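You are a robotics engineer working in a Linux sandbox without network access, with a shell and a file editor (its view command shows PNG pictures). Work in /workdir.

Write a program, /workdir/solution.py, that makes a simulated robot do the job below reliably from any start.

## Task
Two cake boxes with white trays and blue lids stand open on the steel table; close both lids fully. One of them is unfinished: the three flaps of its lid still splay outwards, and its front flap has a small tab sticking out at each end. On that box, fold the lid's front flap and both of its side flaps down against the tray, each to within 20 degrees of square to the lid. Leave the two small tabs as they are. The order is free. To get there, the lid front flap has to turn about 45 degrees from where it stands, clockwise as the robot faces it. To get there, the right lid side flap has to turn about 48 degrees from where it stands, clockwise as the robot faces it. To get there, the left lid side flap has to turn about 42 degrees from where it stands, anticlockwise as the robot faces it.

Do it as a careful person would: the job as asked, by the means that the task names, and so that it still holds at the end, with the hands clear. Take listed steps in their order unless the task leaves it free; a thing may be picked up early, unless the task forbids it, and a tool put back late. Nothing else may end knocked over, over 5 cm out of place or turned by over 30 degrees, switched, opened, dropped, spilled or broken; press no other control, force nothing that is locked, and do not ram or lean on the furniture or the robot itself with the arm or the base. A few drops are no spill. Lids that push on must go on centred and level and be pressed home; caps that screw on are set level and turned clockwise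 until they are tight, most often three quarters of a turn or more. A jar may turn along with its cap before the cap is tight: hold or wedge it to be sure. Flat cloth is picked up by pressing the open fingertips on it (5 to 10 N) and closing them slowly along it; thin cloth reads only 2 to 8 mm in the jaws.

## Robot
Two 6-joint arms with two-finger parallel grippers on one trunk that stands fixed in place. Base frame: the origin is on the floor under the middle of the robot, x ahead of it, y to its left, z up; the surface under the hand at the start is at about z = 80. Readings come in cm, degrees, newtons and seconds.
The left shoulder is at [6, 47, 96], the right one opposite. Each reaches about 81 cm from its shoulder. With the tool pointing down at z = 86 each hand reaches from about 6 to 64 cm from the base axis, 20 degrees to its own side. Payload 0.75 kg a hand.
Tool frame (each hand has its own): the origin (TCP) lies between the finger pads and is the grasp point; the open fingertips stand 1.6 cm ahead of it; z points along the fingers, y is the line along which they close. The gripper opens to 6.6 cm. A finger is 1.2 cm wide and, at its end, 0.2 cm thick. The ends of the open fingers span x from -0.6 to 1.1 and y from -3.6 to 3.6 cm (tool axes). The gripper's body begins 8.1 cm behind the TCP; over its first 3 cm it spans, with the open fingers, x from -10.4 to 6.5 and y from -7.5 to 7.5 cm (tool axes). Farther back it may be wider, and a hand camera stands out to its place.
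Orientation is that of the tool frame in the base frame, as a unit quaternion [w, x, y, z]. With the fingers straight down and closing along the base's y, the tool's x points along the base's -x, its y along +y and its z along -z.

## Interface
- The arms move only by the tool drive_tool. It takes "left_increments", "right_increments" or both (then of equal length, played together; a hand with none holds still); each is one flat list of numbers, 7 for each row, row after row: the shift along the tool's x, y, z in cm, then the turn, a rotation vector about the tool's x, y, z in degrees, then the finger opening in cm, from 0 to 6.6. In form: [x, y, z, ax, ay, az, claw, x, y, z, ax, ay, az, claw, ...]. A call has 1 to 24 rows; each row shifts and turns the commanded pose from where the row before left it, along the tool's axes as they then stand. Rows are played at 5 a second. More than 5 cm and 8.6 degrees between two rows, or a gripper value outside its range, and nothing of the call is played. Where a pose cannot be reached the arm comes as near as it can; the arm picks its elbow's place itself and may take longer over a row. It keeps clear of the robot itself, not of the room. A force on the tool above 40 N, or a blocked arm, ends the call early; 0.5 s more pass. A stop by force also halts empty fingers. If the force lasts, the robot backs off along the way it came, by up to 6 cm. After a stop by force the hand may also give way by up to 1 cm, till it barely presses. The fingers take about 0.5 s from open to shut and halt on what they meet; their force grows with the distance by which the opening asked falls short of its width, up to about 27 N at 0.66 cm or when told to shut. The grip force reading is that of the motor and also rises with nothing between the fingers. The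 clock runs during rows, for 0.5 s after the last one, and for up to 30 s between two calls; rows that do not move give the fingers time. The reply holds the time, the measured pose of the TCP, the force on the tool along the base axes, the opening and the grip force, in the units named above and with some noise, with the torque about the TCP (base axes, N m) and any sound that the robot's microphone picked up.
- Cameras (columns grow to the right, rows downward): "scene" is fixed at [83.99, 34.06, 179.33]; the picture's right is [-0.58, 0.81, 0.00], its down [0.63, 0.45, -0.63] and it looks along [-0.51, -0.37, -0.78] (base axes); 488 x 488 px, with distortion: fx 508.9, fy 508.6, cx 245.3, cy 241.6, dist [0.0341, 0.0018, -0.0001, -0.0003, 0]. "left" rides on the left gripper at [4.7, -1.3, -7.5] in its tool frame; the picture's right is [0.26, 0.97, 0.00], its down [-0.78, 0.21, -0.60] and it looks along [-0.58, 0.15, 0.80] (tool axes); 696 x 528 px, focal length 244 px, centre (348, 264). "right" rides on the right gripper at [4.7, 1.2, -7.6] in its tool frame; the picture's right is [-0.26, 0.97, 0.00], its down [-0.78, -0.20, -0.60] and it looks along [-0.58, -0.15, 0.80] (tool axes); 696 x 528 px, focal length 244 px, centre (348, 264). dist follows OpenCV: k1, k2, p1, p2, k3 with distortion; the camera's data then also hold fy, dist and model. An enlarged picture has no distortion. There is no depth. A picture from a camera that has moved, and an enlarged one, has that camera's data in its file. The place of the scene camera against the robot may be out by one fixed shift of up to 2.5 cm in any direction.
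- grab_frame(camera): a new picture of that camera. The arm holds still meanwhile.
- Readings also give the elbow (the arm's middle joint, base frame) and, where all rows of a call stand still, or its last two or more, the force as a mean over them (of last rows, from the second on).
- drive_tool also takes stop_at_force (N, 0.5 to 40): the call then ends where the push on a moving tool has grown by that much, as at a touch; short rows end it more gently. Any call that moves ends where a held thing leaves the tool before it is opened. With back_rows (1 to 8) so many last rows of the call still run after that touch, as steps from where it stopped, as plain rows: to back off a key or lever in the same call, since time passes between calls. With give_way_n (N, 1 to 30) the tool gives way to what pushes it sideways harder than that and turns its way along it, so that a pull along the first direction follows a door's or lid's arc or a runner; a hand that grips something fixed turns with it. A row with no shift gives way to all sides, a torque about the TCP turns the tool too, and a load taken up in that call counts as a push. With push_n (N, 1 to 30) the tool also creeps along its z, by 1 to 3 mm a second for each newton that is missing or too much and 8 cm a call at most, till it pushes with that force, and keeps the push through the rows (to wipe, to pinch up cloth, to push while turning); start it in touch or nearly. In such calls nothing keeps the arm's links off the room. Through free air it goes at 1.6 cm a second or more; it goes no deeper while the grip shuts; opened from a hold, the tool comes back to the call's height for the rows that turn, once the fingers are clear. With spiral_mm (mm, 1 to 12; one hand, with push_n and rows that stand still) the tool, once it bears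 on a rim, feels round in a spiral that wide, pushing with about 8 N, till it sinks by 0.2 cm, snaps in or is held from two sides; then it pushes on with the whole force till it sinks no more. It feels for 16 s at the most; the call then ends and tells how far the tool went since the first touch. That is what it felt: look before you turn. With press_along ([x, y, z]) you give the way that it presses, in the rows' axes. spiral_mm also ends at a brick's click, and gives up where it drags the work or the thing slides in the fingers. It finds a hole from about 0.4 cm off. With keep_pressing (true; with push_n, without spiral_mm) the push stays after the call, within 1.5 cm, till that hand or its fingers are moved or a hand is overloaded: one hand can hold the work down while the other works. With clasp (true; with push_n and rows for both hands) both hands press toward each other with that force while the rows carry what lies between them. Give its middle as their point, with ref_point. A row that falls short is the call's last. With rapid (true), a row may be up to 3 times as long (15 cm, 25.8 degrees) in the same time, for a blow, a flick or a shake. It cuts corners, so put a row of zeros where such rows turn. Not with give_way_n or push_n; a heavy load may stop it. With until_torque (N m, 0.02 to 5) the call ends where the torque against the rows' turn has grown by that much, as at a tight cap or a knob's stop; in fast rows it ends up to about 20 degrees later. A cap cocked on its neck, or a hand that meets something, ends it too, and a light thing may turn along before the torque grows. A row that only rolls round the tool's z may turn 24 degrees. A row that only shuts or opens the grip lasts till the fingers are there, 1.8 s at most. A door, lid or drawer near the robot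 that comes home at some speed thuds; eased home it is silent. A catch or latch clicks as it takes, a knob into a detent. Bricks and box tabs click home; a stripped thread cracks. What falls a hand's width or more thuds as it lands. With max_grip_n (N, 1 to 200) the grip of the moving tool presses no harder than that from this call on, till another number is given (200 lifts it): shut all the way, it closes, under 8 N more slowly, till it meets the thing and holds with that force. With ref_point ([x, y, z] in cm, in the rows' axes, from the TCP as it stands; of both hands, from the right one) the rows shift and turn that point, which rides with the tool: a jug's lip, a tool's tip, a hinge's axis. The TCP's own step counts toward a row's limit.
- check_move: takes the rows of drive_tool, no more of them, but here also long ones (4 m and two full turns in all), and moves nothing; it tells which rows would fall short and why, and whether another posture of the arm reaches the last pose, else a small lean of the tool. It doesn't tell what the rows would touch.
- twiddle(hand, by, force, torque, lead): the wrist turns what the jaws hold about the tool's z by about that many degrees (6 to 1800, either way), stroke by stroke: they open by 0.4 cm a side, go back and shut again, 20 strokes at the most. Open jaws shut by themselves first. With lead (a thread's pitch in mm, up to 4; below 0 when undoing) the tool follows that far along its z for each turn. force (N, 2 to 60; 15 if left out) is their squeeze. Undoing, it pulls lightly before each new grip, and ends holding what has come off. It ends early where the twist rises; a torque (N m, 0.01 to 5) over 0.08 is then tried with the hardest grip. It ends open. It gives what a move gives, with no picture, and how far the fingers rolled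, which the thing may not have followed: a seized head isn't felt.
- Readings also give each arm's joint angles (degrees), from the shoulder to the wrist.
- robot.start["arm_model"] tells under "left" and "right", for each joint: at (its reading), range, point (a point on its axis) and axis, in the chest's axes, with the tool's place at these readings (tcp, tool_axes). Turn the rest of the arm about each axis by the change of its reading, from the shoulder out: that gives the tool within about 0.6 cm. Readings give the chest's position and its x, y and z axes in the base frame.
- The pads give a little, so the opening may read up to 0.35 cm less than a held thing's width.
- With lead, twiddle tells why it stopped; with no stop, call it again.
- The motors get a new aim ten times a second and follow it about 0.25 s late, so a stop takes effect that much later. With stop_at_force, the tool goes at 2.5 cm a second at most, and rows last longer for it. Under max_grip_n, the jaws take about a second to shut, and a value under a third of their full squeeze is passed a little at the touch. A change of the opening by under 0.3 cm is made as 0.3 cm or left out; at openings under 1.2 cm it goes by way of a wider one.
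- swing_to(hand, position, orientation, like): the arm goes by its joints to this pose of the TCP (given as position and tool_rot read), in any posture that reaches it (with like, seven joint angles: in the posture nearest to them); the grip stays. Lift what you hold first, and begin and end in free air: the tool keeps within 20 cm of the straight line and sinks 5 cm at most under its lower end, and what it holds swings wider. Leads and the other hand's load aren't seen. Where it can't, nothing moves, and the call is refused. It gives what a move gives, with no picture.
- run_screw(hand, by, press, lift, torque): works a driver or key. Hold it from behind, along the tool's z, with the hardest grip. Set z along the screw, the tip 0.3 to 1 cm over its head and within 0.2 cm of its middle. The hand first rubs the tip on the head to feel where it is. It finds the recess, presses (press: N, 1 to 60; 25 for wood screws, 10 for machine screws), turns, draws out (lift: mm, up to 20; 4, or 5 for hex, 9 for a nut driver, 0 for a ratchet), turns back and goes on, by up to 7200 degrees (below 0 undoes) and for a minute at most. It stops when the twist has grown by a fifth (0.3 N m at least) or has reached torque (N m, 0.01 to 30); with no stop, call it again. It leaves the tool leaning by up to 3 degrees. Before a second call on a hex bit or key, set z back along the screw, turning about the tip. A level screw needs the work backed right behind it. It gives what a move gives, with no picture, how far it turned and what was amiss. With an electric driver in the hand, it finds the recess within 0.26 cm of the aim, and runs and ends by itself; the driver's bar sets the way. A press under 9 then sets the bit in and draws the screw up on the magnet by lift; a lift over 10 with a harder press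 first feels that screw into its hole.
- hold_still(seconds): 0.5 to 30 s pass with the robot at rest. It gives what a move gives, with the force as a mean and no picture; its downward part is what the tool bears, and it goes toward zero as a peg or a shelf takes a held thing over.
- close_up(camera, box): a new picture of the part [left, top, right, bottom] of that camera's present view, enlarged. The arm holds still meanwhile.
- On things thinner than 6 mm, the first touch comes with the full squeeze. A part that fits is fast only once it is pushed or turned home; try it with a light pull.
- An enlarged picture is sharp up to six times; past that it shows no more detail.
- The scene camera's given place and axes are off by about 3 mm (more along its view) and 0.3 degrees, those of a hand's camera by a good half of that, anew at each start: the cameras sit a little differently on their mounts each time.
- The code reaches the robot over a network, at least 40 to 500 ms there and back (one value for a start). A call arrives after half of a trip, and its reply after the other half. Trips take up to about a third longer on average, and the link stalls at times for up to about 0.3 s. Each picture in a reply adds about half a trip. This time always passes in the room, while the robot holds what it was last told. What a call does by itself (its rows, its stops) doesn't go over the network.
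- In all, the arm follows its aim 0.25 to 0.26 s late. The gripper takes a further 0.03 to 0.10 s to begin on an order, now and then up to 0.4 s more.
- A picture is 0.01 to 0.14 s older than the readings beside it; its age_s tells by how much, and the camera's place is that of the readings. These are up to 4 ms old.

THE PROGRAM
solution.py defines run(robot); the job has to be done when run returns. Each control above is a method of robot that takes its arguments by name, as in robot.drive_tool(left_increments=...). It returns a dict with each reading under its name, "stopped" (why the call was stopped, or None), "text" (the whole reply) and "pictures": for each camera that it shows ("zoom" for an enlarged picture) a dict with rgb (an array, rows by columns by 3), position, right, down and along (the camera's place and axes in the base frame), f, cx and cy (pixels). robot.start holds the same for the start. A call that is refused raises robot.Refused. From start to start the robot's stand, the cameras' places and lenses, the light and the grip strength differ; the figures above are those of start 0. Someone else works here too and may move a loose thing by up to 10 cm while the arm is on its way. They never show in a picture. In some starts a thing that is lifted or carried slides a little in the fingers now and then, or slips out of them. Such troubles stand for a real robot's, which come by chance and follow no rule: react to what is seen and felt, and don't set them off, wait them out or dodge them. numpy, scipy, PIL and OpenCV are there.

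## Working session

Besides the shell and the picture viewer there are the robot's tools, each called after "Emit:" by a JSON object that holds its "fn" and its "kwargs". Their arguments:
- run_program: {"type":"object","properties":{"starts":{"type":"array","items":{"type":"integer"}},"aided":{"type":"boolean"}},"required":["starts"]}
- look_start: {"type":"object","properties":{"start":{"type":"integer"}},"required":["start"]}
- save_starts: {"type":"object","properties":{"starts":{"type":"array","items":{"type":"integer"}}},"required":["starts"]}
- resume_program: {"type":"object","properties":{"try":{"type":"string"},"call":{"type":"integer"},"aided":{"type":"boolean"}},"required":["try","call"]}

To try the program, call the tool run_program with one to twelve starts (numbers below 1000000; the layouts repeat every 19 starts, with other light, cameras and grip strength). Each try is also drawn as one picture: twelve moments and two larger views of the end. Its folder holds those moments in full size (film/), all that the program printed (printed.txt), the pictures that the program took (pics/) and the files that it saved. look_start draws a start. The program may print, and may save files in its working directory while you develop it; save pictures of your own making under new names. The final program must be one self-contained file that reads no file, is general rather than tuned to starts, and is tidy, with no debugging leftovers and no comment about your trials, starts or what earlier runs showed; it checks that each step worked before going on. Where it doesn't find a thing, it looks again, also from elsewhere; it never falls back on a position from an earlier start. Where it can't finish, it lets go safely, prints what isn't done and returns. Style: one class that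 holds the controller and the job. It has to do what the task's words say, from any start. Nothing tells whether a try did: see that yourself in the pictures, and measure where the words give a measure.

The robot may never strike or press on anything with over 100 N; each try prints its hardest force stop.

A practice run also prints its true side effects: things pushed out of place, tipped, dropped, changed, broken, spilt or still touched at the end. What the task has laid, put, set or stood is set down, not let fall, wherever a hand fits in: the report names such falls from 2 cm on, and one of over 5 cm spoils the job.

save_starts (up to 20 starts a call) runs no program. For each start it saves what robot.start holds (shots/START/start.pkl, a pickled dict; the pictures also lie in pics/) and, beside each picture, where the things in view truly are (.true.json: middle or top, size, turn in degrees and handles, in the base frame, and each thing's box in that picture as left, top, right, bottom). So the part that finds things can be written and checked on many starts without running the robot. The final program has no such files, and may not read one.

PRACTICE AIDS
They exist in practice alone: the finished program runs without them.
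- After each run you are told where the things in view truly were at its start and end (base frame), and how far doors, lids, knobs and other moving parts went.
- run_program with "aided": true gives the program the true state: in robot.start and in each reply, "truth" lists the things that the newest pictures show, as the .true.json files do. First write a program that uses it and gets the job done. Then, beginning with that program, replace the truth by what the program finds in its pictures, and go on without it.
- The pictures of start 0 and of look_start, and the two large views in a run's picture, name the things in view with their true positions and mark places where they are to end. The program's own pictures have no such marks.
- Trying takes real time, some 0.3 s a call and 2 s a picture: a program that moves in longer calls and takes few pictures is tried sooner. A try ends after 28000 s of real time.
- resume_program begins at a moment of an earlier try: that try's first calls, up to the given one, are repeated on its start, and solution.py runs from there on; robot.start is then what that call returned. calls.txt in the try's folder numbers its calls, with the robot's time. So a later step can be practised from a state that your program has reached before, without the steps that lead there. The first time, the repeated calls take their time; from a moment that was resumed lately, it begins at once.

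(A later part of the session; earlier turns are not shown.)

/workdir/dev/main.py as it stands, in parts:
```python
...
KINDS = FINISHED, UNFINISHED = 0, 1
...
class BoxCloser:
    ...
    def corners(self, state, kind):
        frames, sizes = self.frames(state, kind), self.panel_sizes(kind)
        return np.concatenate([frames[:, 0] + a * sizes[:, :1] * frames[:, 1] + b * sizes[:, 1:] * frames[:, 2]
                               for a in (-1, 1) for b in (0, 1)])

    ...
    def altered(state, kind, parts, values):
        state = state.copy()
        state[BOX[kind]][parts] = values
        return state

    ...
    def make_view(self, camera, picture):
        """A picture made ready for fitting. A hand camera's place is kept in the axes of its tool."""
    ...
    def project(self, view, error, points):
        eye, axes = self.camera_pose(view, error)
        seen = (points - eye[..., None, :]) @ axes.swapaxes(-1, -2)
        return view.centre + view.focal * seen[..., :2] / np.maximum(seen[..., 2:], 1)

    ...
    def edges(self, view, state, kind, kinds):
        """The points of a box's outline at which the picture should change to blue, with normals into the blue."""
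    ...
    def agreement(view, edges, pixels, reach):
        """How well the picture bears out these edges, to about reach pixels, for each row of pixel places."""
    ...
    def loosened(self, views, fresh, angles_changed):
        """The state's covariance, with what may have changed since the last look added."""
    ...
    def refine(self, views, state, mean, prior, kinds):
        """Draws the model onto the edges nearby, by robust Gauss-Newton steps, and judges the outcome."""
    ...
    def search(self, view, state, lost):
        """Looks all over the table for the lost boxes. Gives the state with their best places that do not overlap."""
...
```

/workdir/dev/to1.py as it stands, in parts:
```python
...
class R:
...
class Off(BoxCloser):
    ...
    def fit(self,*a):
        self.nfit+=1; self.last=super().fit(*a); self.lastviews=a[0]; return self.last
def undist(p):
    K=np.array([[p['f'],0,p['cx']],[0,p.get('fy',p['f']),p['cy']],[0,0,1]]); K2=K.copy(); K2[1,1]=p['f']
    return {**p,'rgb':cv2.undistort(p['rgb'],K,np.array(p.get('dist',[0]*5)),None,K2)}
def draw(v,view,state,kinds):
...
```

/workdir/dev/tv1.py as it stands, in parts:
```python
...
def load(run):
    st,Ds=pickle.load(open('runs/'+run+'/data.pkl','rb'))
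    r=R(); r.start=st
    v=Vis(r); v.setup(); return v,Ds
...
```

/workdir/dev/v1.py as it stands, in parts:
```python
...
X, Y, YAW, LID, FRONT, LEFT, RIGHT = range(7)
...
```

```bash
cd /workdir && cat dev/to1.py && cat dev/to2.py && cat dev/fake.py
```

```text
# offline replay of recorded looks through main.look
import sys,pickle,time,numpy as np,cv2
sys.path.insert(0,'dev')
from main import *
np.set_printoptions(precision=1,suppress=True,linewidth=220)
class R:
    Refused=type('Refused',(Exception,),{})
class Off(BoxCloser):
    def take_picture(self,c): return self.pics['zoom' if c=='scene' else c]
    def fit(self,*a):
        self.nfit+=1; self.last=super().fit(*a); self.lastviews=a[0]; return self.last
def undist(p):
    K=np.array([[p['f'],0,p['cx']],[0,p.get('fy',p['f']),p['cy']],[0,0,1]]); K2=K.copy(); K2[1,1]=p['f']
    return {**p,'rgb':cv2.undistort(p['rgb'],K,np.array(p.get('dist',[0]*5)),None,K2)}
def draw(v,view,state,kinds):
    im=np.clip(view.rgb,0,255).astype(np.uint8)[:,:,::-1].copy()
    im[view.free<0.5]=im[view.free<0.5]//2+np.array([0,0,40],np.uint8)
    for k in kinds:
        e=v.edges(view,state,k,kinds)
        if not len(e.outline): continue
        g,f,s=v.find_edges(view,e,2)
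        for p,o,ff,ss in zip(e.pixels,g,f,s):
            if np.abs(p).max()<2000: cv2.circle(im,tuple(int(round(x)) for x in p),1,(128,128,128) if not ss else (0,255,0) if ff and abs(o)<1.5 else (0,0,255),-1)
    return im
def replay(run,verbose=True):
    st,Ds=pickle.load(open('runs/'+run+'/data.pkl','rb'))
    r=R(); r.start=st; v=Off(r); v.nfit=0
    v.pics={'zoom':undist(st['pictures']['scene'])}
    t=time.time(); c=v.look(['scene'])
    print(run,'first',c,v.boxes[0,:4]-Ds[0]['true'][0,:4],v.boxes[1]-Ds[0]['true'][1],v.last.met.ravel()/v.last.due.ravel(),'%.1fs'%(time.time()-t))
    for d in Ds:
        v.readings.update(d['readings']); v.pics=d['pics']; v.nfit=0
        for h in HANDS: v.arms[h].opening=d['opening'][h]
        cams=['scene' if c=='zoom' else c for c in d['pics']]
        t=time.time(); c=v.look(cams,not d['tag'].startswith('pre'))
        E=v.boxes-d['true']; f=v.last
        off=[v.forward(h,v.posture(h))[0]-v.read_pose(h)[0] for h in HANDS]
        if verbose: print(' ',d['tag'].ljust(7),len(c),v.nfit,E[0,:4],E[1],'%.1f'%v.state[TABLE],(100*f.met.sum(0)/f.due.sum(0)).astype(int),*off,'%.1fs'%(time.time()-t))
    return v
if __name__=='__main__':
    for run in sys.argv[1:]: replay(run)
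import sys; sys.path.insert(0,'dev')
from to1 import *
def go(run,ims):
    st,Ds=pickle.load(open('runs/'+run+'/data.pkl','rb'))
    r=R(); r.start=st; v=Off(r); v.nfit=0
    v.pics={'zoom':undist(st['pictures']['scene'])}
    v.look(['scene']); worst=np.zeros(5); prev=None
    for n,d in enumerate(Ds):
        v.readings.update(d['readings']); v.pics=d['pics']; v.nfit=0
        for h in HANDS: v.arms[h].opening=d['opening'][h]
        cams=['scene' if c=='zoom' else c for c in d['pics']]
        rel=lambda: {h:v.forward(h,v.posture(h))[0]-v.foot(v.state,0 if n==1 else 1) for h in cams[1:]}
        r0=rel(); c=v.look(cams,not d['tag'].startswith('pre')); r1=rel()
        E=v.boxes-d['true']; f=v.last; sup=f.met.sum(0)/f.due.sum(0)
        jump=max(np.linalg.norm(r1[h]-r0[h]) for h in r0) if d['tag'].startswith('pre') else 0
        ang=np.r_[E[0,3],E[1,3:]]
        flag=len(c)<2 or v.nfit>1 or sup.min()<0.76 or jump>1.0 or np.abs(ang).max()>4
        if flag:
            print(run,n,d['tag'].ljust(7),len(c),v.nfit,E[0,:4],E[1],'%.1f'%v.state[TABLE],cams,(100*sup).astype(int),'jump %.1f'%jump,flush=True)
            row=np.zeros((300,488+696*2,3),np.uint8)
            for w in v.lastviews:
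                im=draw(v,w,v.state,KINDS); x={'scene':0,'left':488,'right':488+696}[w.camera]
                if w.camera=='scene': im=cv2.resize(im,None,fx=.62,fy=.62)
                im=im[:300]; row[:im.shape[0],x:x+im.shape[1]]=im
            cv2.putText(row,'%s %d %s'%(run[4:],n,d['tag']),(310,20),0,0.5,(0,255,0),1); cv2.imwrite('dev/o/%s_%d.png'%(run[4:],n),row)
    print(run,'end',E[0,:4],E[1],'%.1f'%v.state[TABLE],flush=True)
for run in sys.argv[1:]: go(run,[])
# kinematic stand-in for the robot, for checking the planner offline
import pickle,json,sys,time,numpy as np
from scipy.spatial.transform import Rotation
class Fake:
    class Refused(Exception): pass
    def __init__(s,n):
        s.start=pickle.load(open(f'/workdir/shots/{n}/start.pkl','rb'))
        s.start['truth']=sum([json.load(open(f'/workdir/shots/{n}/pics/000_{c}.true.json'))['things'] for c in ('scene','left','right')],[])
        s.r=dict(s.start); s.job=None; s.calls=0
    def drive_tool(s,**k):
        s.r=dict(s.r); s.calls+=1
        for h in ('left','right'):
            if h+'_increments' not in k: continue
            rows=np.array(k[h+'_increments']).reshape(-1,7)
            assert len(rows)<=24
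            p=np.array(s.r[h+'_position']); w,x,y,z=s.r[h+'_tool_rot']; R=Rotation.from_quat([x,y,z,w])
            arm=s.job.arms[h]; q=np.radians(s.r[h+'_joint angles'])[arm['used']]
            for r in rows:
                assert np.linalg.norm(r[:3])<5 and np.linalg.norm(r[3:6])<8.6
                p=p+R.apply(r[:3]); R=R*Rotation.from_rotvec(r[3:6],degrees=True)
                q,e=s.job.inverse(h,p+1.5*R.as_matrix()[:,2],R.as_matrix(),q)
                if e>0.3: print('FAKE short',e,np.degrees(q))
            x,y,z,w=R.as_quat(); s.r[h+'_position']=list(p); s.r[h+'_tool_rot']=[w,x,y,z]
            a=np.zeros(7); a[arm['used']]=np.degrees(q); s.r[h+'_joint angles']=list(a); s.r[h+'_grip_width']=rows[-1,6]
            s.r['t']+=len(rows)*0.2+0.8
        return s.r
    def hold_still(s,**k): return s.r
```

```bash
cd /workdir && export OMP_NUM_THREADS=1 && (python dev/to1.py 008_start5 > /tmp/a.txt & python dev/to1.py 009_start11 > /tmp/b.txt; wait); cat /tmp/a.txt /tmp/b.txt; ls dev/o | head -50; sed -n 1,400p dev/vis.py | grep -n "def align" -A45
```

```text
008_start5 first {1} [  2.5  -0.5   0.  -29.6] [ 1.1 -0.2  0.1 -0.1 -1.2 -0.7 -0.6] [nan  1.] 4.7s
  survey  2 4 [0.2 1.9 0.2 0.3] [ 0.1 -2.2  0.1 -0.  -1.1 -0.9 -0.5] 79.8 [77 74 68] [-0.4  1.2 -0.9] [ 0.6 -0.9 -0.9] 14.6s
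  prelid  2 1 [ 0.3  1.6 -0.   0.1] [ 0.3 -2.6  0.1 -0.1 -1.4 -0.9 -0.6] 79.7 [78 91] [ 0.7  1.7 -0.3] [ 0.7 -1.1 -1.1] 0.4s
  lidA-   2 2 [ 0.  -2.6  0.2 -0.2] [ 0.  -2.4  0.1 -0.1 -1.4 -0.6 -0.9] 79.6 [86 63] [-0.8  0.8 -1.2] [ 0.5 -1.1 -1. ] 4.2s
  lidA    2 1 [ 0.  -2.5  0.  -0.6] [-0.  -2.4  0.1  0.4 -0.7 -0.5 -0.7] 79.6 [83 65] [-0.8  0.5 -1.3] [ 0.5 -1.1 -1. ] 1.4s
  prelid  2 1 [ 0.1 -2.3  0.1 -0.4] [ 0.1 -2.1 -0.3  0.8 -0.6 -0.2 -0.7] 79.6 [80 94] [-0.8  0.7 -1.3] [ 0.5 -2.  -0.5] 0.4s
  lidB-   2 1 [ 0.5 -1.9  0.1 -0.6] [ 0.3 -1.7 -0.3 -0.7 -1.8 -0.3 -1.7] 79.7 [84 88 91] [ 0.6 -1.1 -0.8] [ 0.4 -1.5 -0.6] 2.5s
  lidB    2 1 [ 0.5 -1.9  0.  -0.8] [ 0.4 -1.6 -0.2 -0.3 -0.9 -0.7 -1.2] 79.7 [91 89 92] [ 0.6 -1.5 -1. ] [ 0.4 -1.7 -0.7] 2.5s
  prefold 2 2 [ 0.6 -1.8  0.1 -0.8] [ 0.5 -1.5 -0.1  0.1 -0.2 -0.9  0. ] 79.7 [80 95] [-0.3 -1.2 -2.8] [ 0.7 -1.6 -0.5] 1.2s
  left-   2 1 [ 0.6 -1.7  0.  -1.1] [ 0.5 -1.5 -0.1 -0.4 -1.  -0.4 -1.2] 79.7 [90 90 91] [ 0.7 -1.3 -1.1] [ 0.4 -1.4 -0.8] 2.5s
  left    2 1 [ 0.6 -1.6 -0.  -0.9] [ 0.5 -1.4 -0.1 -0.2 -0.8 -0.4 -1.2] 79.7 [89 93 92] [ 0.6 -1.4 -1. ] [ 0.4 -1.5 -0.9] 2.5s
  prefold 2 1 [ 0.4 -1.4  0.1 -0.4] [ 0.2 -1.2 -0.3 -0.5 -0.2 -0.8 -1.7] 79.8 [79 96 81] [ 0.1 -1.4 -0.6] [ 0.1 -1.1 -0.4] 0.8s
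  right-  2 1 [ 0.4 -1.3  0.  -1. ] [ 0.3 -1.1 -0.1 -0.2 -1.1 -0.8 -1.2] 80.0 [88 91 91] [ 0.5 -0.8 -0.6] [ 0.3 -1.1 -0.5] 2.5s
  right   2 1 [ 0.4 -1.3  0.  -0.8] [ 0.3 -1.1 -0.2 -0.2 -1.  -0.8 -1.2] 80.0 [88 92 90] [ 0.4 -1.  -0.6] [ 0.2 -1.2 -0.5] 2.5s
  prefold 2 2 [ 0.3 -1.3  0.  -1.2] [ 0.2 -1.1  0.1  0.2 -0.6 -0.8 -1.2] 80.1 [80 94] [-0.9 -1.5 -1.6] [ 1.  -1.2  0.1] 1.2s
  front-  2 1 [ 0.3 -1.3  0.  -0.6] [ 0.3 -1.1  0.  -0.2 -0.4 -0.7 -1. ] 80.2 [79 93 92] [ 0.4 -1.  -0.4] [ 0.3 -1.2 -0.3] 2.5s
  front   2 1 [ 0.3 -1.3  0.  -0.5] [ 0.2 -1.1  0.1 -0.3 -0.2 -0.7 -0.7] 80.2 [78 95 93] [ 0.4 -1.1 -0.5] [ 0.3 -1.2 -0.4] 2.5s
009_start11 first {1} [-2.  -1.   0.  30.4] [ 0.2 -0.4 -0.   0.3  0.1  0.6  8. ] [nan 0.9] 4.1s
  survey  1 5 [-0.5 -2.   7.  -4.6] [-0.4  0.2  0.1  0.2  0.5 -0.4  0.3] 79.8 [82 93] [ 0. -0.  0.] [-0.2 -0.1 -0.7] 14.2s
  prelid  2 2 [ 0.  -0.2  0.3  0.5] [-0.   0.8 -0.   0.4 -1.   1.   8.2] 80.3 [77 92] [ 0.4 -1.2  0.4] [ 0.1  0.4 -0.3] 3.7s
  lidA-   2 1 [0.8 0.  0.1 0.8] [ 0.8  0.3  0.1 -0.  -0.8 -0.2  7.7] 80.3 [87 91] [ 1.2  1.  -0.4] [ 0.8 -0.  -0.4] 1.4s
  lidA    2 1 [1.  0.2 0.1 0.6] [ 1.   0.4  0.1 -0.1 -0.7 -0.3  7.7] 80.3 [87 94] [ 1.1  1.1 -0.3] [ 0.9  0.  -0.3] 1.5s
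  prelid  2 1 [ 0.5 -0.3  0.   0.2] [ 0.5 -0.2  0.  -0.3 -0.7 -1.   0.3] 80.2 [90 98] [ 0.8  0.7 -0.4] [ 0.6 -0.9 -0.1] 0.4s
  lidB-   2 1 [ 0.4 -0.4  0.1 -0.4] [ 0.4 -0.1  0.   0.2 -0.7 -2.9 -0.2] 80.2 [96 95 88] [ 0.2 -1.3  1.6] [ 0.2 -0.4 -0.1] 2.4s
  lidB    2 1 [ 0.4 -0.3  0.1 -0.5] [ 0.4 -0.1  0.2  0.  -0.8 -2.6 -0.5] 80.2 [96 96 93] [ 0.1 -1.3  1.5] [ 0.3 -0.5 -0.1] 2.5s
  prefold 2 1 [ 0.4 -0.6  0.1 -0.5] [ 0.4 -0.5  0.3  0.1 -0.1 -1.9  0.3] 80.2 [90 97 95] [ 0.7 -1.1  0.3] [ 0.6 -1.2  0.1] 0.9s
  left-   2 1 [ 0.4 -0.5  0.1 -0.5] [ 0.4 -0.2  0.2  0.  -1.1 -1.4 -0.7] 80.2 [96 93 87] [ 0.1 -1.3  1.1] [ 0.2 -0.7 -0.2] 2.5s
  left    2 1 [ 0.4 -0.5  0.1 -0.5] [ 0.5 -0.3  0.1  0.3 -0.7 -0.5 -0.5] 80.2 [97 95 87] [ 0.  -1.3  1.2] [ 0.3 -0.7 -0.4] 2.4s
  prefold 2 1 [ 0.4 -0.5  0.  -0.2] [ 0.4 -0.4  0.1  0.2 -0.2 -0.7 -0.2] 80.2 [97 96 87] [-0.2 -2.   1.2] [ 0.6 -0.7  0.8] 0.8s
  right-  2 1 [ 0.4 -0.6  0.1 -0.4] [ 0.4 -0.3 -0.1  0.4 -0.7 -0.5 -0.3] 80.1 [96 93 88] [ 0.2 -1.4  1. ] [ 0.2 -0.5 -0.1] 2.5s
  right   2 1 [ 0.4 -0.6  0.1 -0.5] [ 0.5 -0.4 -0.1  0.6 -0.6 -0.5  0.3] 80.2 [97 95 90] [ 0.1 -1.4  1.1] [ 0.3 -0.6 -0.2] 2.6s
  prefold 2 1 [ 0.4 -0.6  0.2 -0.7] [ 0.4 -0.4 -0.4  1.  -0.8 -0.6  0.1] 80.1 [96 89 84] [ 0.4 -1.2  0.8] [ 1.  -1.8 -0.2] 0.8s
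  front-  2 1 [ 0.4 -0.7  0.1 -0.5] [ 0.4 -0.4 -0.2  0.5 -0.2 -0.6 -0.7] 80.1 [90 94 89] [ 0.1 -1.3  1. ] [-0.1 -0.9 -0.1] 2.5s
  front   2 1 [ 0.4 -0.6  0.1 -0.5] [ 0.4 -0.4 -0.1  0.4 -0.4 -0.8 -0.7] 80.1 [93 96 93] [ 0.  -1.3  1.1] [ 0.  -0.9 -0.1] 2.4s
start0_0.png
start0_1.png
start11_0.png
start11_1.png
start11_10.png
start11_2.png
start11_3.png
start11_4.png
start2_0.png
start3_0.png
start3_1.png
start3_2.png
start3_3.png
start5_0.png
start5_1.png
start5_10.png
start5_13.png
start5_2.png
start5_3.png
start5_4.png
start5_7.png
start6_0.png
start6_1.png
start6_10.png
start6_2.png
start6_3.png
start6_4.png
start6_7.png
178:    def align(self, view, kinds):
179-        """Coarse search for the turn of a hand camera."""
180-        where = ERROR[view["name"]]
181-        for span, reach in ((8, 8), (2, 4)):
182-            found = [self.edges(view, self.state, kind, kinds) for kind in kinds]
183-            points = np.concatenate([self.places(self.state, kind, f[0]) for kind, f in zip(kinds, found)])
184-            normal, length = (np.concatenate([f[i] for f in found]) for i in (2, 3))
185-            steps = np.linspace(-span, span, 9)
186-            turns = np.stack(self.grid(steps, steps, steps[::2] * 0.75), 1) @ view["axes"]
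187-            errors = self.state[where] + np.c_[0 * turns, turns]
188-            scores = self.agreement(view, self.project(view, errors, points), normal, length, reach)
189-            self.state[where] = errors[np.argmax(scores)]
190-
191-    def score(self, views, state, kind, kinds, reach):
192-        return sum(self.agreement(view, *self.edges(view, state, kind, kinds)[1:], reach) for view in views)
193-
194-    def sweep(self, views, kind, part, angles, kinds):
195-        trials = np.tile(self.state, (len(angles), 1))
196-        trials[:, 7 * kind + part] = angles
197-        scores = np.array([self.score(views, trial, kind, kinds, 3) for trial in trials])
198-        scores -= 0.2 * np.abs(angles - self.boxes[kind, part])
199-        self.boxes[kind, part] = angles[np.argmax(scores)]
200-
201-    def refine(self, views, kinds, mean, information, reaches=(10, 7, 5, 3, 3, 2)):
202-        nudges = np.r_[np.zeros((1, 33)), 0.01 * np.eye(33)]
203-        for reach in reaches:
204-            slopes, gaps, owners = [], [], []
205-            self.expected, self.found = np.zeros((2, 3, 8)), np.zeros((2, 3, 8))
206-            self.dbg = []
207-            for view in views:
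208-                where = ERROR[view["name"]]
209-                for kind in kinds:
210-                    outline, pixels, normal, length = self.edges(view, self.state, kind, kinds)
211-                    if not len(outline):
212-                        continue
213-                    offset, strong, free = self.match(view, pixels, normal, reach)
214-                    slope = np.zeros((len(outline), 33))
215-                    for i in np.r_[7 * kind:7 * kind + 7, TABLE, where]:
216-                        trial = self.state + nudges[i + 1]
217-                        moved = self.project(view, trial[where], self.places(trial, kind, outline))
218-                        slope[:, i] = np.sum((moved - pixels) * normal, 1) / 0.01
219-                    use = strong & free
220-                    weight = np.sqrt(np.minimum(length, 8) / 8)[use] / 2.0
221-                    slopes.append(slope[use]); gaps.append(offset[use]); owners.append(weight)
222-                    vi = list(ERROR).index(view['name'])
223-                    np.add.at(self.expected[kind, vi], outline[free, 0].astype(int), 1)/workdir/dev/to1.py:30: RuntimeWarning: invalid value encountered in divide
  print(run,'first',c,v.boxes[0,:4]-Ds[0]['true'][0,:4],v.boxes[1]-Ds[0]['true'][1],v.last.met.ravel()/v.last.due.ravel(),'%.1fs'%(time.time()-t))
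/workdir/dev/to1.py:30: RuntimeWarning: invalid value encountered in divide
  print(run,'first',c,v.boxes[0,:4]-Ds[0]['true'][0,:4],v.boxes[1]-Ds[0]['true'][1],v.last.met.ravel()/v.last.due.ravel(),'%.1fs'%(time.time()-t))
```

```bash
cd /workdir && python - <<'E'
import cv2,numpy as np
ims=[cv2.imread(f'shots/{n}/pics/000_scene.png') for n in (0,5,11,1,2,3)]
cv2.imwrite('dev/o/sc.png',np.vstack([np.hstack(ims[:3]),np.hstack(ims[3:])]))
E
```

```text
(no output)
```

View /workdir/dev/o/sc.png

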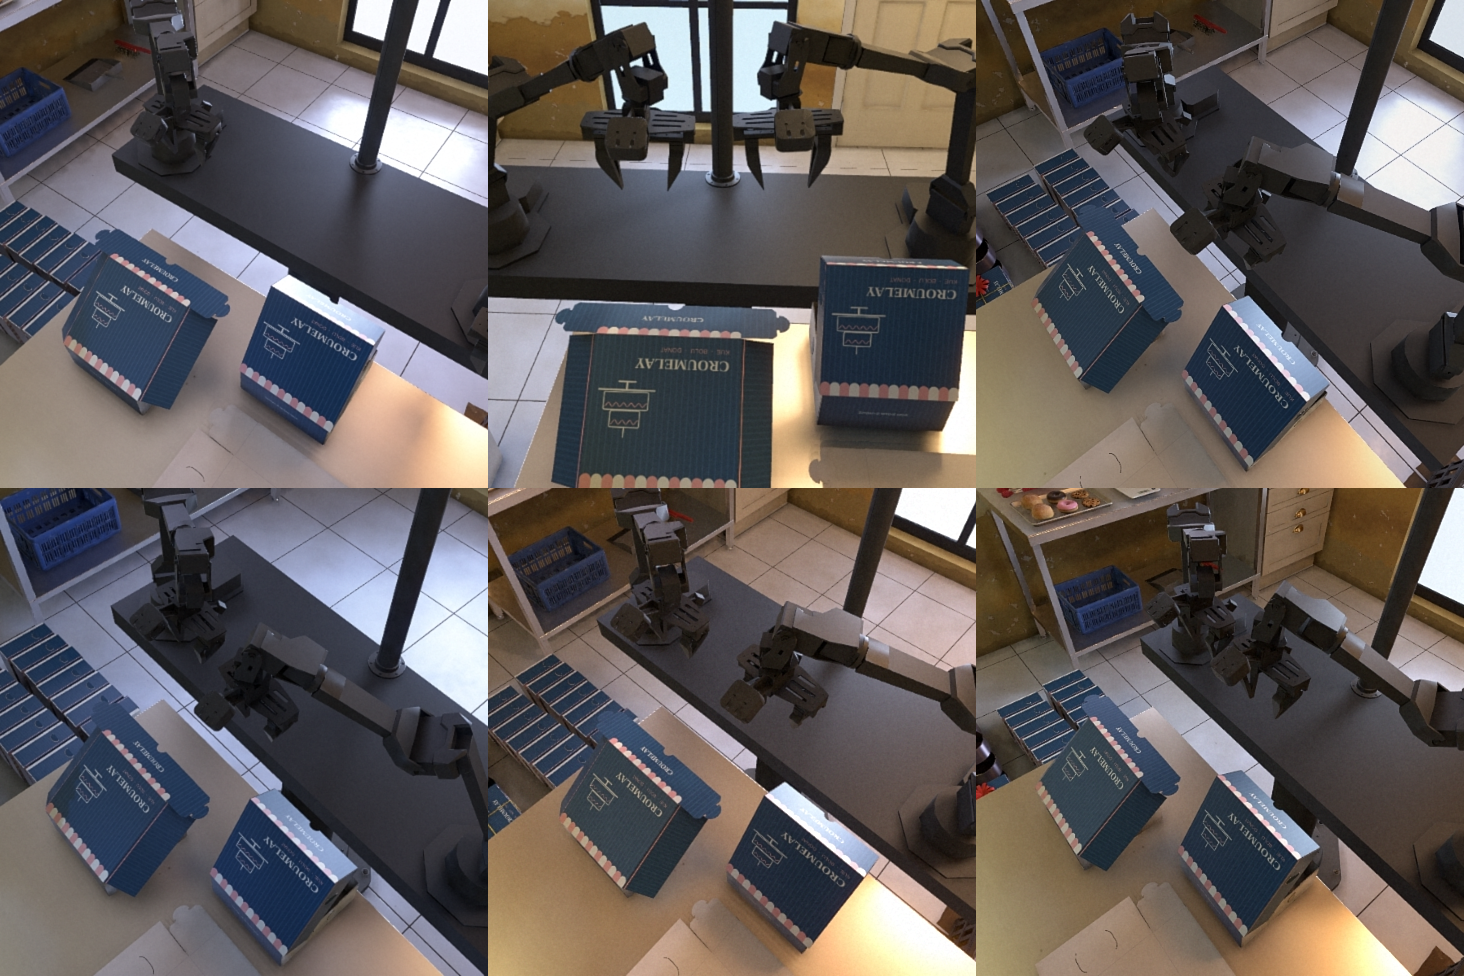

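View /workdir/dev/o/start5_0.png

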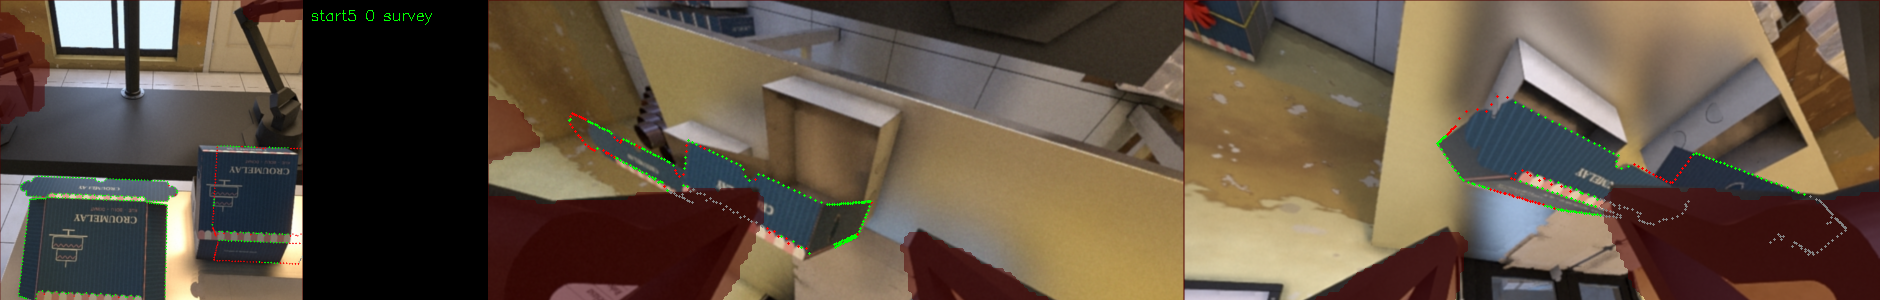

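```bash
cd /workdir && cat shots/5/pics/000_scene.true.json | head -c 1800; echo; grep -n "true" dev/v1.py | head -20; cat > dev/ts.py <<'E'
# first search on saved starts
import sys,json; sys.path.insert(0,'dev')
from to1 import *
def truth(n):
    th=sum([json.load(open(f'shots/{n}/pics/000_{c}.true.json'))['things'] for c in ('scene','left','right')],[])
    return th
if __name__=='__main__':
  for n in map(int,sys.argv[1:]):
    st=pickle.load(open(f'shots/{n}/start.pkl','rb'))
    r=R(); r.start=st; v=Off(r); v.nfit=0
    v.pics={'zoom':undist(st['pictures']['scene'])}
    t=time.time()
    view=v.make_view('scene',v.pics['zoom'])
    s=v.search(view,v.state,{0,1})
    f=v.fit([view],s,{0,1},{0,1},True)
    print(n,s[:4],s[7:11],'|',f.state[:4],f.state[7:14],(100*f.met/f.due).astype(int).ravel(),f.due.ravel(),'%.1fs'%(time.time()-t),flush=True)
    cv2.imwrite(f'dev/o/s{n}.png',draw(v,view,f.state,KINDS))
E
export OMP_NUM_THREADS=1; (python dev/ts.py 0 1 2 3 4 5 6 7 8 9 > /tmp/a.txt & python dev/ts.py 10 11 12 13 14 15 16 17 18 > /tmp/b.txt; wait); cat /tmp/a.txt /tmp/b.txt
```

```text
{"time_s": 0.0, "things": [{"name": "box lid", "centre": [38.0, 29.0, 97.5], "handles": [[31.3, 29.0, 102.5]], "moves": "turns", "axis": [0.0, 1.0, 0.0], "pivot": [45.8, 29.0, 88.0], "now": 59.6, "shut_open": [0.0, 110.0], "box": [327, 255, 483, 401]}, {"name": "lid", "centre": [53.6, -3.0, 93.8], "handles": [[46.2, -3.0, 99.2]], "moves": "turns", "axis": [0.0, -1.0, 0.0], "pivot": [61.7, -3.0, 88.0], "now": 53.1, "shut_open": [90.0, 0.0], "box": [90, 333, 253, 491]}, {"name": "lid front flap", "centre": [42.2, -3.0, 99.1], "handles": [[39.6, -3.0, 98.7]], "moves": "turns", "axis": [0.0, -1.0, 0.0], "pivot": [45.6, -3.0, 99.7], "now": 45.0, "shut_open": [90.0, 0.0], "box": [108, 302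, 254, 338]}, {"name": "right lid side flap", "centre": [52.2, -15.7, 92.0], "handles": [[51.2, -17.6, 90.5]], "moves": "turns", "axis": [0.81, 0.0, -0.59], "pivot": [53.6, -13.1, 93.8], "now": 42.0, "shut_open": [90.0, 0.0], "box": [63, 334, 108, 490]}, {"name": "left lid side flap", "centre": [52.1, 9.4, 91.8], "handles": [[51.0, 11.2, 90.2]], "moves": "turns", "axis": [-0.81, 0.0, 0.59], "pivot": [53.6, 7.1, 93.8], "now": 48.0, "shut_open": [90.0, 0.0], "box": [249, 339, 286, 490]}, {"name": "left lid tab", "centre": [42.1, 10.1, 99.1], "handles": [[42.2, 13.1, 99.1]], "moves": "turns", "axis": [-0.99, 0.0, -0.16], "pivot": [42.2, 7.0, 99.1], "now": 0.0, "shut_open": [90.0, 0.0], "box": [253, 308, 302, 339]}, {"name": "right lid tab", "centre": [42.1, -16.1, 99.1], "handles": [[42.2, -19.1, 99.1]], "moves": "turns", "axis": [0.99, 0.0, 0.16], "pivot": [42.2, -13.0, 99.1], "now": 0.0, "shut_open": [90.0, 0.0], "box": [67, 302, 121, 333]}, {"name": "front wall flap", "centre": [42.2, -3.0, 83.9], "handles": [[42.2, -3.0, 87.0]], "moves": "turns", "axis": [0.0, 1.0, 0.0], "pivot": [42.2, -3.0
66:    def true_boxes(self):
82:        B = self.true_boxes()
105:        self.data.append(dict(tag=tag, pics=pics, true=self.true_boxes(), readings={k: v for k, v in self.readings.items() if k not in ('pictures',)}, opening=dict(self.opening)))
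402:        self.boxes = self.true_boxes()
454:        self.boxes = self.true_boxes()
460:            self.boxes = self.true_boxes()
465:            self.boxes = self.true_boxes()
472:                self.boxes = self.true_boxes()
0 [40.5 17.5  0.   0. ] [ 56.5 -13.    0.   35. ] | [40.4 16.8 -0.   0.7] [ 56.2 -13.7  -0.   36.2  43.5  46.9  41.8] [62 93] [185. 313.] 4.4s
1 [38.  24.5  0.  35. ] [53.5 -7.   0.  35. ] | [37.5 24.6 -0.3 60. ] [53.2 -7.2 -0.3 36.6 44.8 47.2 41.9] [82 90] [273. 290.] 4.2s
2 [31.5 29.5  0.  75. ] [50.5 -1.5  0.  40. ] | [31.7 29.4 -0.  72.2] [50.7 -2.2 -0.1 36.2 41.6 51.8 40.8] [49 83] [272. 237.] 4.2s
3 [40.  18.5  0.  60. ] [ 55.5 -12.    0.   40. ] | [39.9 18.4 -0.  59.8] [ 55.7 -13.5   0.   36.2  44.8  43.9  43. ] [92 88] [268. 253.] 4.0s
4 [35.  23.5  0.  40. ] [51. -7.  0. 35.] | [34.9 24.   0.4 60.2] [50.9 -7.5  0.2 36.7 44.  49.4 41.8] [89 86] [275. 237.] 4.1s
5 [38.5 28.5  0.  30. ] [54. -3.  0. 30.] | [37.3 28.8 -0.2 36.6] [53.1 -3.2  0.2 35.8 43.8 47.4 41.5] [61 96] [215. 260.] 4.5s
6 [41.  17.5  0.  60. ] [ 57.  -14.5   0.   35. ] | [40.6 17.6  0.1 60.2] [ 56.4 -14.3   0.   38.2  47.3  47.   89.8] [97 92] [267. 289.] 4.5s
7 [36. 24.  0. 20.] [51.5 -6.5  0.  35. ] | [35.9 24.9 -0.1 59.7] [51.6 -6.9 -0.3 36.3 43.6 47.4 46. ] [93 86] [265. 231.] 4.1s
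8 [37.5 29.   0.   0. ] [53.  -1.5  0.  35. ] | [37.3 29.  -0.1 -0.1] [53.1 -1.3 -0.1 35.9 44.1 46.6 54. ] [60 97] [189. 307.] 4.4s
9 [40.5 19.5  0.  60. ] [ 56.5 -12.    0.   35. ] | [40.6 19.6 -0.2 59.7] [ 56.3 -12.2   0.   36.4  45.1  47.3  46.2] [95 88] [264. 271.] 4.1s
10 [37.  23.5  0.  60. ] [53. -8.  0. 35.] | [37.  23.6  0.  59.8] [52.8 -8.1 -0.  36.4 44.5 47.7 46. ] [93 84] [256. 227.] 4.1s
11 [34. 28.  0. 90.] [51.5 -2.5  0.  40. ] | [33.9 27.5  0.2 68.7] [52.1 -3.4 -0.  36.2 44.9 48.3 50. ] [44 86] [267. 221.] 4.0s
12 [36.  22.5  0.  55. ] [51.5 -9.   0.  35. ] | [35.1 22.8 -0.2 29.6] [50.9 -9.2 -0.1 36.1 43.9 46.2 41.5] [79 96] [195. 307.] 4.5s
13 [37. 29.  0. 30.] [53.  -2.5  0.  35. ] | [36.8 29.2 -0.  37.1] [52.6 -2.6 -0.1 36.  43.3 46.5 41.4] [81 94] [195. 315.] 4.3s
14 [37.5 23.   0.  60. ] [53.  -8.5  0.  35. ] | [37.3 23.1 -0.2 59.9] [53.1 -8.7 -0.1 36.3 44.  47.5 40.6] [83 86] [194. 250.] 3.9s
15 [37.5 28.   0.  10. ] [53.  -3.5  0.  35. ] | [37.1 28.5 -0.4 13.6] [52.8 -3.7 -0.2 35.8 43.5 45.2 41.6] [65 90] [195. 319.] 4.4s
16 [38. 24.  0.  5.] [53.5 -7.   0.  40. ] | [37.4 24.   0.5 60.1] [53.5 -7.7  0.4 36.3 45.  47.7 54. ] [94 85] [249. 307.] 4.2s
17 [38.  28.5  0.  15. ] [53.  -2.5  0.  40. ] | [37.2 28.8 -0.4 59.9] [52.9 -3.3 -0.3 35.9 43.9 45.7 41.4] [92 93] [267. 320.] 4.3s
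18 [35.5 27.5  0.  -5. ] [51.  -1.5  0.  40. ] | [35.3 27.5  0.1 -4. ] [51.1 -2.8  0.1 36.2 44.2 44.2 43.2] [56 81] [144. 260.] 4.0s
```

```bash
cd /workdir && cat > /tmp/t.py <<'E'
import sys; sys.path.insert(0,'dev')
from ts import *
ims=[]
for n,xy in ((0,(40.4,16.8)),(5,(37.3,28.8)),(8,(37.3,29)),(11,(36.1,28.6)),(12,(35.1,22.8)),(2,(34.7,29.6))):
    st=pickle.load(open(f'shots/{n}/start.pkl','rb'))
    r=R(); r.start=st; v=Off(r); v.nfit=0
    view=v.make_view('scene',undist(st['pictures']['scene']))
    s=v.altered(v.state,0,slice(4),[*xy,0,60])
    f=v.refine([view],s,s,np.linalg.inv(v.loosened([view],{0},True)),{0})
    s=f.state
    print(n,s[:4],f.met[0],f.due[0])
    for reach in (6,3):
        sc=[]
        for a in range(0,91,5):
            e=v.edges(view,v.altered(s,0,LID,a),0,[0]); sc.append(v.agreement(view,e,e.pixels[None],reach)[0])
        print('  ',reach,np.array(sc).round().astype(int))
    c=v.project(view,np.zeros(3),v.corners(s,0)).mean(0).astype(int)
    im=draw(v,view,s,[0]); b=np.clip((view.blueness+2.2)*150,0,255).astype(np.uint8)
    x,y=np.clip(c-110,0,488-220)
    ims.append(np.vstack([cv2.resize(i[y:y+220,x:x+220],(330,330),interpolation=0) for i in (im,cv2.cvtColor(b,cv2.COLOR_GRAY2BGR))]))
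cv2.imwrite('dev/o/t.png',np.hstack(ims))
E
python /tmp/t.py
```

```text
0 [40.5 18.2 -0.  60.1] [217.] [274.]
   6 [37 37 30 23 22 24 25 26 26 25 23 21 20 20  3 29 30 24  7]
   3 [ 35  25  21  24  23  23  23  23  25  26  23  14  30  14  16  22   4  20 -14]
5 [37.2 28.6  0.2 59.7] [154.] [211.]
   6 [29 34 24 25 29 42 46 47 48 48 58 49 44 43 33  7 16 38 25]
   3 [ 18  26  16  20  17  17  34  35  33  22  13  27  34  26  -1   3 -11   8   2]
8 [37.6 29.3 -0.  60.6] [186.] [268.]
   6 [ 37  36  25  22  20  20  22  34  27  29  22  28  17   9 -10  12  11  11  -7]
   3 [ 35  18  21  19  16  14  15  24  14  21  15   3  19  -6   5   6 -14   1 -28]
11 [36.3 28.4  0.1 60. ] [243.] [267.]
   6 [ -5  -4  -4  -3  -3  -5  -4  -4 -11 -10 -13  -5   4 -11  -5 -23   2  -3 -25]
   3 [  6   5   6   9  10  12  15  14   6   4  11   2  39  -4   4 -10  -6 -10 -22]
12 [35.2 22.7 -0.2 60.7] [242.] [266.]
   6 [49 37 37 43 57 59 60 60 57 55 49 50 52 48 37 17 26 45 23]
   3 [47 35 40 38 43 58 59 45 39 39 44 50 56 50 20 33  2 25 16]
2 [34.9 29.4 -0.1 59.9] [248.] [272.]
   6 [  9  11  11  10  10  11  10  10   9   1  -4   5   8   4  -2   3   6   9 -13]
   3 [ 22  21  23  24  25  25  21  17  18  12  12   3  39   6   7  15   0   4 -15]
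```

View /workdir/dev/o/t.png

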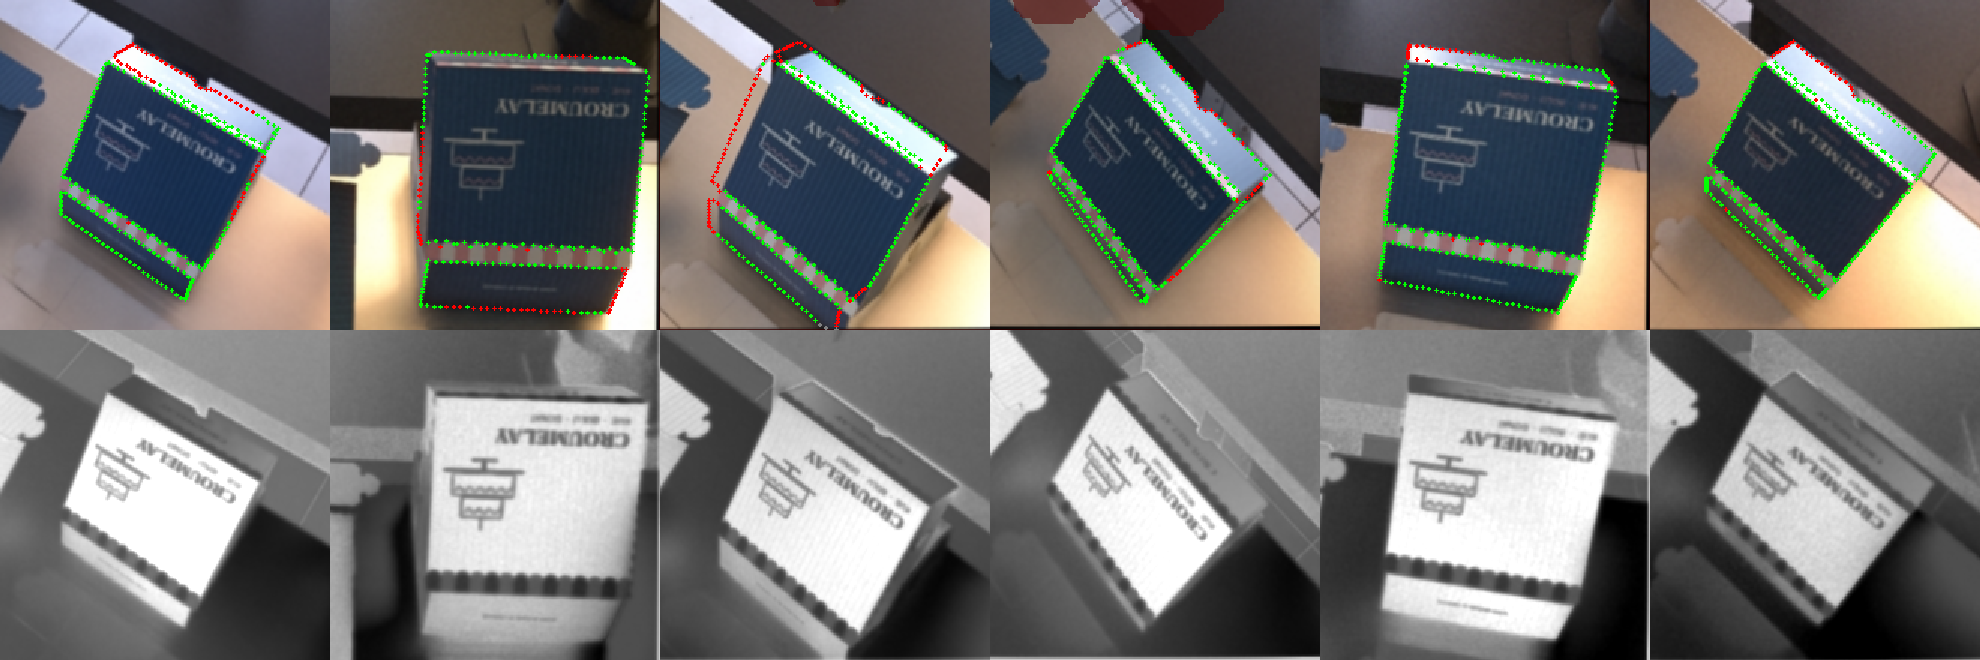

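Emit:
{"fn": "save_starts", "kwargs": {"starts": [100,101,102,103,104,105,106,107,108,109,110,111,112,113,114,115,116,117,118,119]}}

```text
shots/100: start.pkl, pics/000_scene.true.json, pics/000_right.true.json, pics/000_left.true.json
shots/101: start.pkl, pics/000_scene.true.json, pics/000_right.true.json, pics/000_left.true.json
shots/102: start.pkl, pics/000_scene.true.json, pics/000_right.true.json, pics/000_left.true.json
shots/103: start.pkl, pics/000_scene.true.json, pics/000_right.true.json, pics/000_left.true.json
shots/104: start.pkl, pics/000_scene.true.json, pics/000_right.true.json, pics/000_left.true.json
shots/105: start.pkl, pics/000_scene.true.json, pics/000_right.true.json, pics/000_left.true.json
shots/106: start.pkl, pics/000_scene.true.json, pics/000_right.true.json, pics/000_left.true.json
shots/107: start.pkl, pics/000_scene.true.json, pics/000_right.true.json, pics/000_left.true.json
shots/108: start.pkl, pics/000_scene.true.json, pics/000_right.true.json, pics/000_left.true.json
shots/109: start.pkl, pics/000_scene.true.json, pics/000_right.true.json, pics/000_left.true.json
shots/110: start.pkl, pics/000_scene.true.json, pics/000_right.true.json, pics/000_left.true.json
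shots/111: start.pkl, pics/000_scene.true.json, pics/000_right.true.json, pics/000_left.true.json
shots/112: start.pkl, pics/000_scene.true.json, pics/000_right.true.json, pics/000_left.true.json
shots/113: start.pkl, pics/000_scene.true.json, pics/000_right.true.json, pics/000_left.true.json
shots/114: start.pkl, pics/000_scene.true.json, pics/000_right.true.json, pics/000_left.true.json
shots/115: start.pkl, pics/000_scene.true.json, pics/000_right.true.json, pics/000_left.true.json
shots/116: start.pkl, pics/000_scene.true.json, pics/000_right.true.json, pics/000_left.true.json
shots/117: start.pkl, pics/000_scene.true.json, pics/000_right.true.json, pics/000_left.true.json
shots/118: start.pkl, pics/000_scene.true.json, pics/000_right.true.json, pics/000_left.true.json
shots/119: start.pkl, pics/000_scene.true.json, pics/000_right.true.json, pics/000_left.true.json
```

Emit:
{"fn": "save_starts", "kwargs": {"starts": [120,121,122,123,124,125,126,127,128,129,130,131,132,133,134,135,136,137,138,139]}}

```text
shots/120: start.pkl, pics/000_scene.true.json, pics/000_right.true.json, pics/000_left.true.json
shots/121: start.pkl, pics/000_scene.true.json, pics/000_right.true.json, pics/000_left.true.json
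shots/122: start.pkl, pics/000_scene.true.json, pics/000_right.true.json, pics/000_left.true.json
shots/123: start.pkl, pics/000_scene.true.json, pics/000_right.true.json, pics/000_left.true.json
shots/124: start.pkl, pics/000_scene.true.json, pics/000_right.true.json, pics/000_left.true.json
shots/125: start.pkl, pics/000_scene.true.json, pics/000_right.true.json, pics/000_left.true.json
shots/126: start.pkl, pics/000_scene.true.json, pics/000_right.true.json, pics/000_left.true.json
shots/127: start.pkl, pics/000_scene.true.json, pics/000_right.true.json, pics/000_left.true.json
shots/128: start.pkl, pics/000_scene.true.json, pics/000_right.true.json, pics/000_left.true.json
shots/129: start.pkl, pics/000_scene.true.json, pics/000_right.true.json, pics/000_left.true.json
shots/130: start.pkl, pics/000_scene.true.json, pics/000_right.true.json, pics/000_left.true.json
shots/131: start.pkl, pics/000_scene.true.json, pics/000_right.true.json, pics/000_left.true.json
shots/132: start.pkl, pics/000_scene.true.json, pics/000_right.true.json, pics/000_left.true.json
shots/133: start.pkl, pics/000_scene.true.json, pics/000_right.true.json, pics/000_left.true.json
shots/134: start.pkl, pics/000_scene.true.json, pics/000_right.true.json, pics/000_left.true.json
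shots/135: start.pkl, pics/000_scene.true.json, pics/000_right.true.json, pics/000_left.true.json
shots/136: start.pkl, pics/000_scene.true.json, pics/000_right.true.json, pics/000_left.true.json
shots/137: start.pkl, pics/000_scene.true.json, pics/000_right.true.json, pics/000_left.true.json
shots/138: start.pkl, pics/000_scene.true.json, pics/000_right.true.json, pics/000_left.true.json
shots/139: start.pkl, pics/000_scene.true.json, pics/000_right.true.json, pics/000_left.true.json
```

```bash
cd /workdir && sed -n 60,112p dev/v1.py
```

```text
    # ---- dev
    def truth(self, r):
        self.seen = set()
        for t in r.get('truth') or []:
            self.T[t['name']] = t; self.seen.add(t['name'])

    def true_boxes(self):
        T = self.T; B = np.zeros((2, 7))
        for k, n in enumerate(('box lid', 'lid')):
            t = T[n]; ax = np.array(t['axis']) * (1 if k == 0 else -1)
            yaw = np.degrees(np.arctan2(-ax[0], ax[1]))
            if k == 0 and 'cake box' in self.seen: yaw = T['cake box']['yaw'] + 90
            if k == 1 and 'right lid side flap' in self.seen and 'left lid side flap' in self.seen:
                d = np.array(T['left lid side flap']['pivot']) - T['right lid side flap']['pivot']
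                yaw = (yaw + np.degrees(np.arctan2(-d[0], d[1]))) / 2
            c, s = cos_sin(yaw)
            B[k, :3] = t['pivot'][0] - TRAY_HALF * c, t['pivot'][1] - TRAY_HALF * s, yaw
        B[0, 3:] = T['box lid']['now'], 90, 90, 90
        B[1, 3:] = 89.1 - T['lid']['now'], T['lid front flap']['now'], T['left lid side flap']['now'], T.get('right lid side flap', {'now': 42})['now']
        return B

    def rep(self, tag, hand=None, goal=None):
        B = self.true_boxes()
        o = f"{tag} t={self.readings['t']} A{B[0, :4]} B{B[1]} tabs {self.T['left lid tab']['now']} {self.T['right lid tab']['now']}"
        for n in ('back wall flap', 'left wall flap'):
            if n in self.seen: o += f" {n[0]}w {self.T[n]['now']}"
        if hand:
            p = self.read_pose(hand)[0]
            o += f" {hand[0]} tip {p} F {np.array(self.readings[hand + '_contact_force'])}"
            if goal is not None: o += f" err {p - self.forward(hand, goal)[0]}"
        print(o)

    def record(self, tag, cams):
        pics = {}
        for c in cams:
            if c == 'zoom':
                cam = self.robot.start['pictures']['scene']
                P = np.concatenate([self.corners(k, self.boxes[k]) for k in (0, 1)])
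                d = P - cam['position']; z = d @ cam['along']
                uv = np.c_[cam['cx'] + cam['f'] * (d @ cam['right']) / z, cam['cy'] + cam['f'] * (d @ cam['down']) / z]
                lo = np.clip(uv.min(0) - 25, 0, 488); hi = np.clip(uv.max(0) + 25, 0, 488)
                r = self.robot.close_up(camera='scene', box=[float(v) for v in np.r_[lo, hi]])
            else:
                r = self.robot.grab_frame(camera=c)
            pics[c] = r['pictures'][c]
        self.data.append(dict(tag=tag, pics=pics, true=self.true_boxes(), readings={k: v for k, v in self.readings.items() if k not in ('pictures',)}, opening=dict(self.opening)))
        pickle.dump((self.robot.start, self.data), open('data.pkl', 'wb')); pickle.dump(self.lags, open('lags.pkl', 'wb'))

    # ---- kinematics
    def arm_model(self, hand):
        model = self.robot.start["arm_model"][hand]
        chest = np.array(self.readings["chest position"])
        axes = np.array(self.readings["chest axes"])
```

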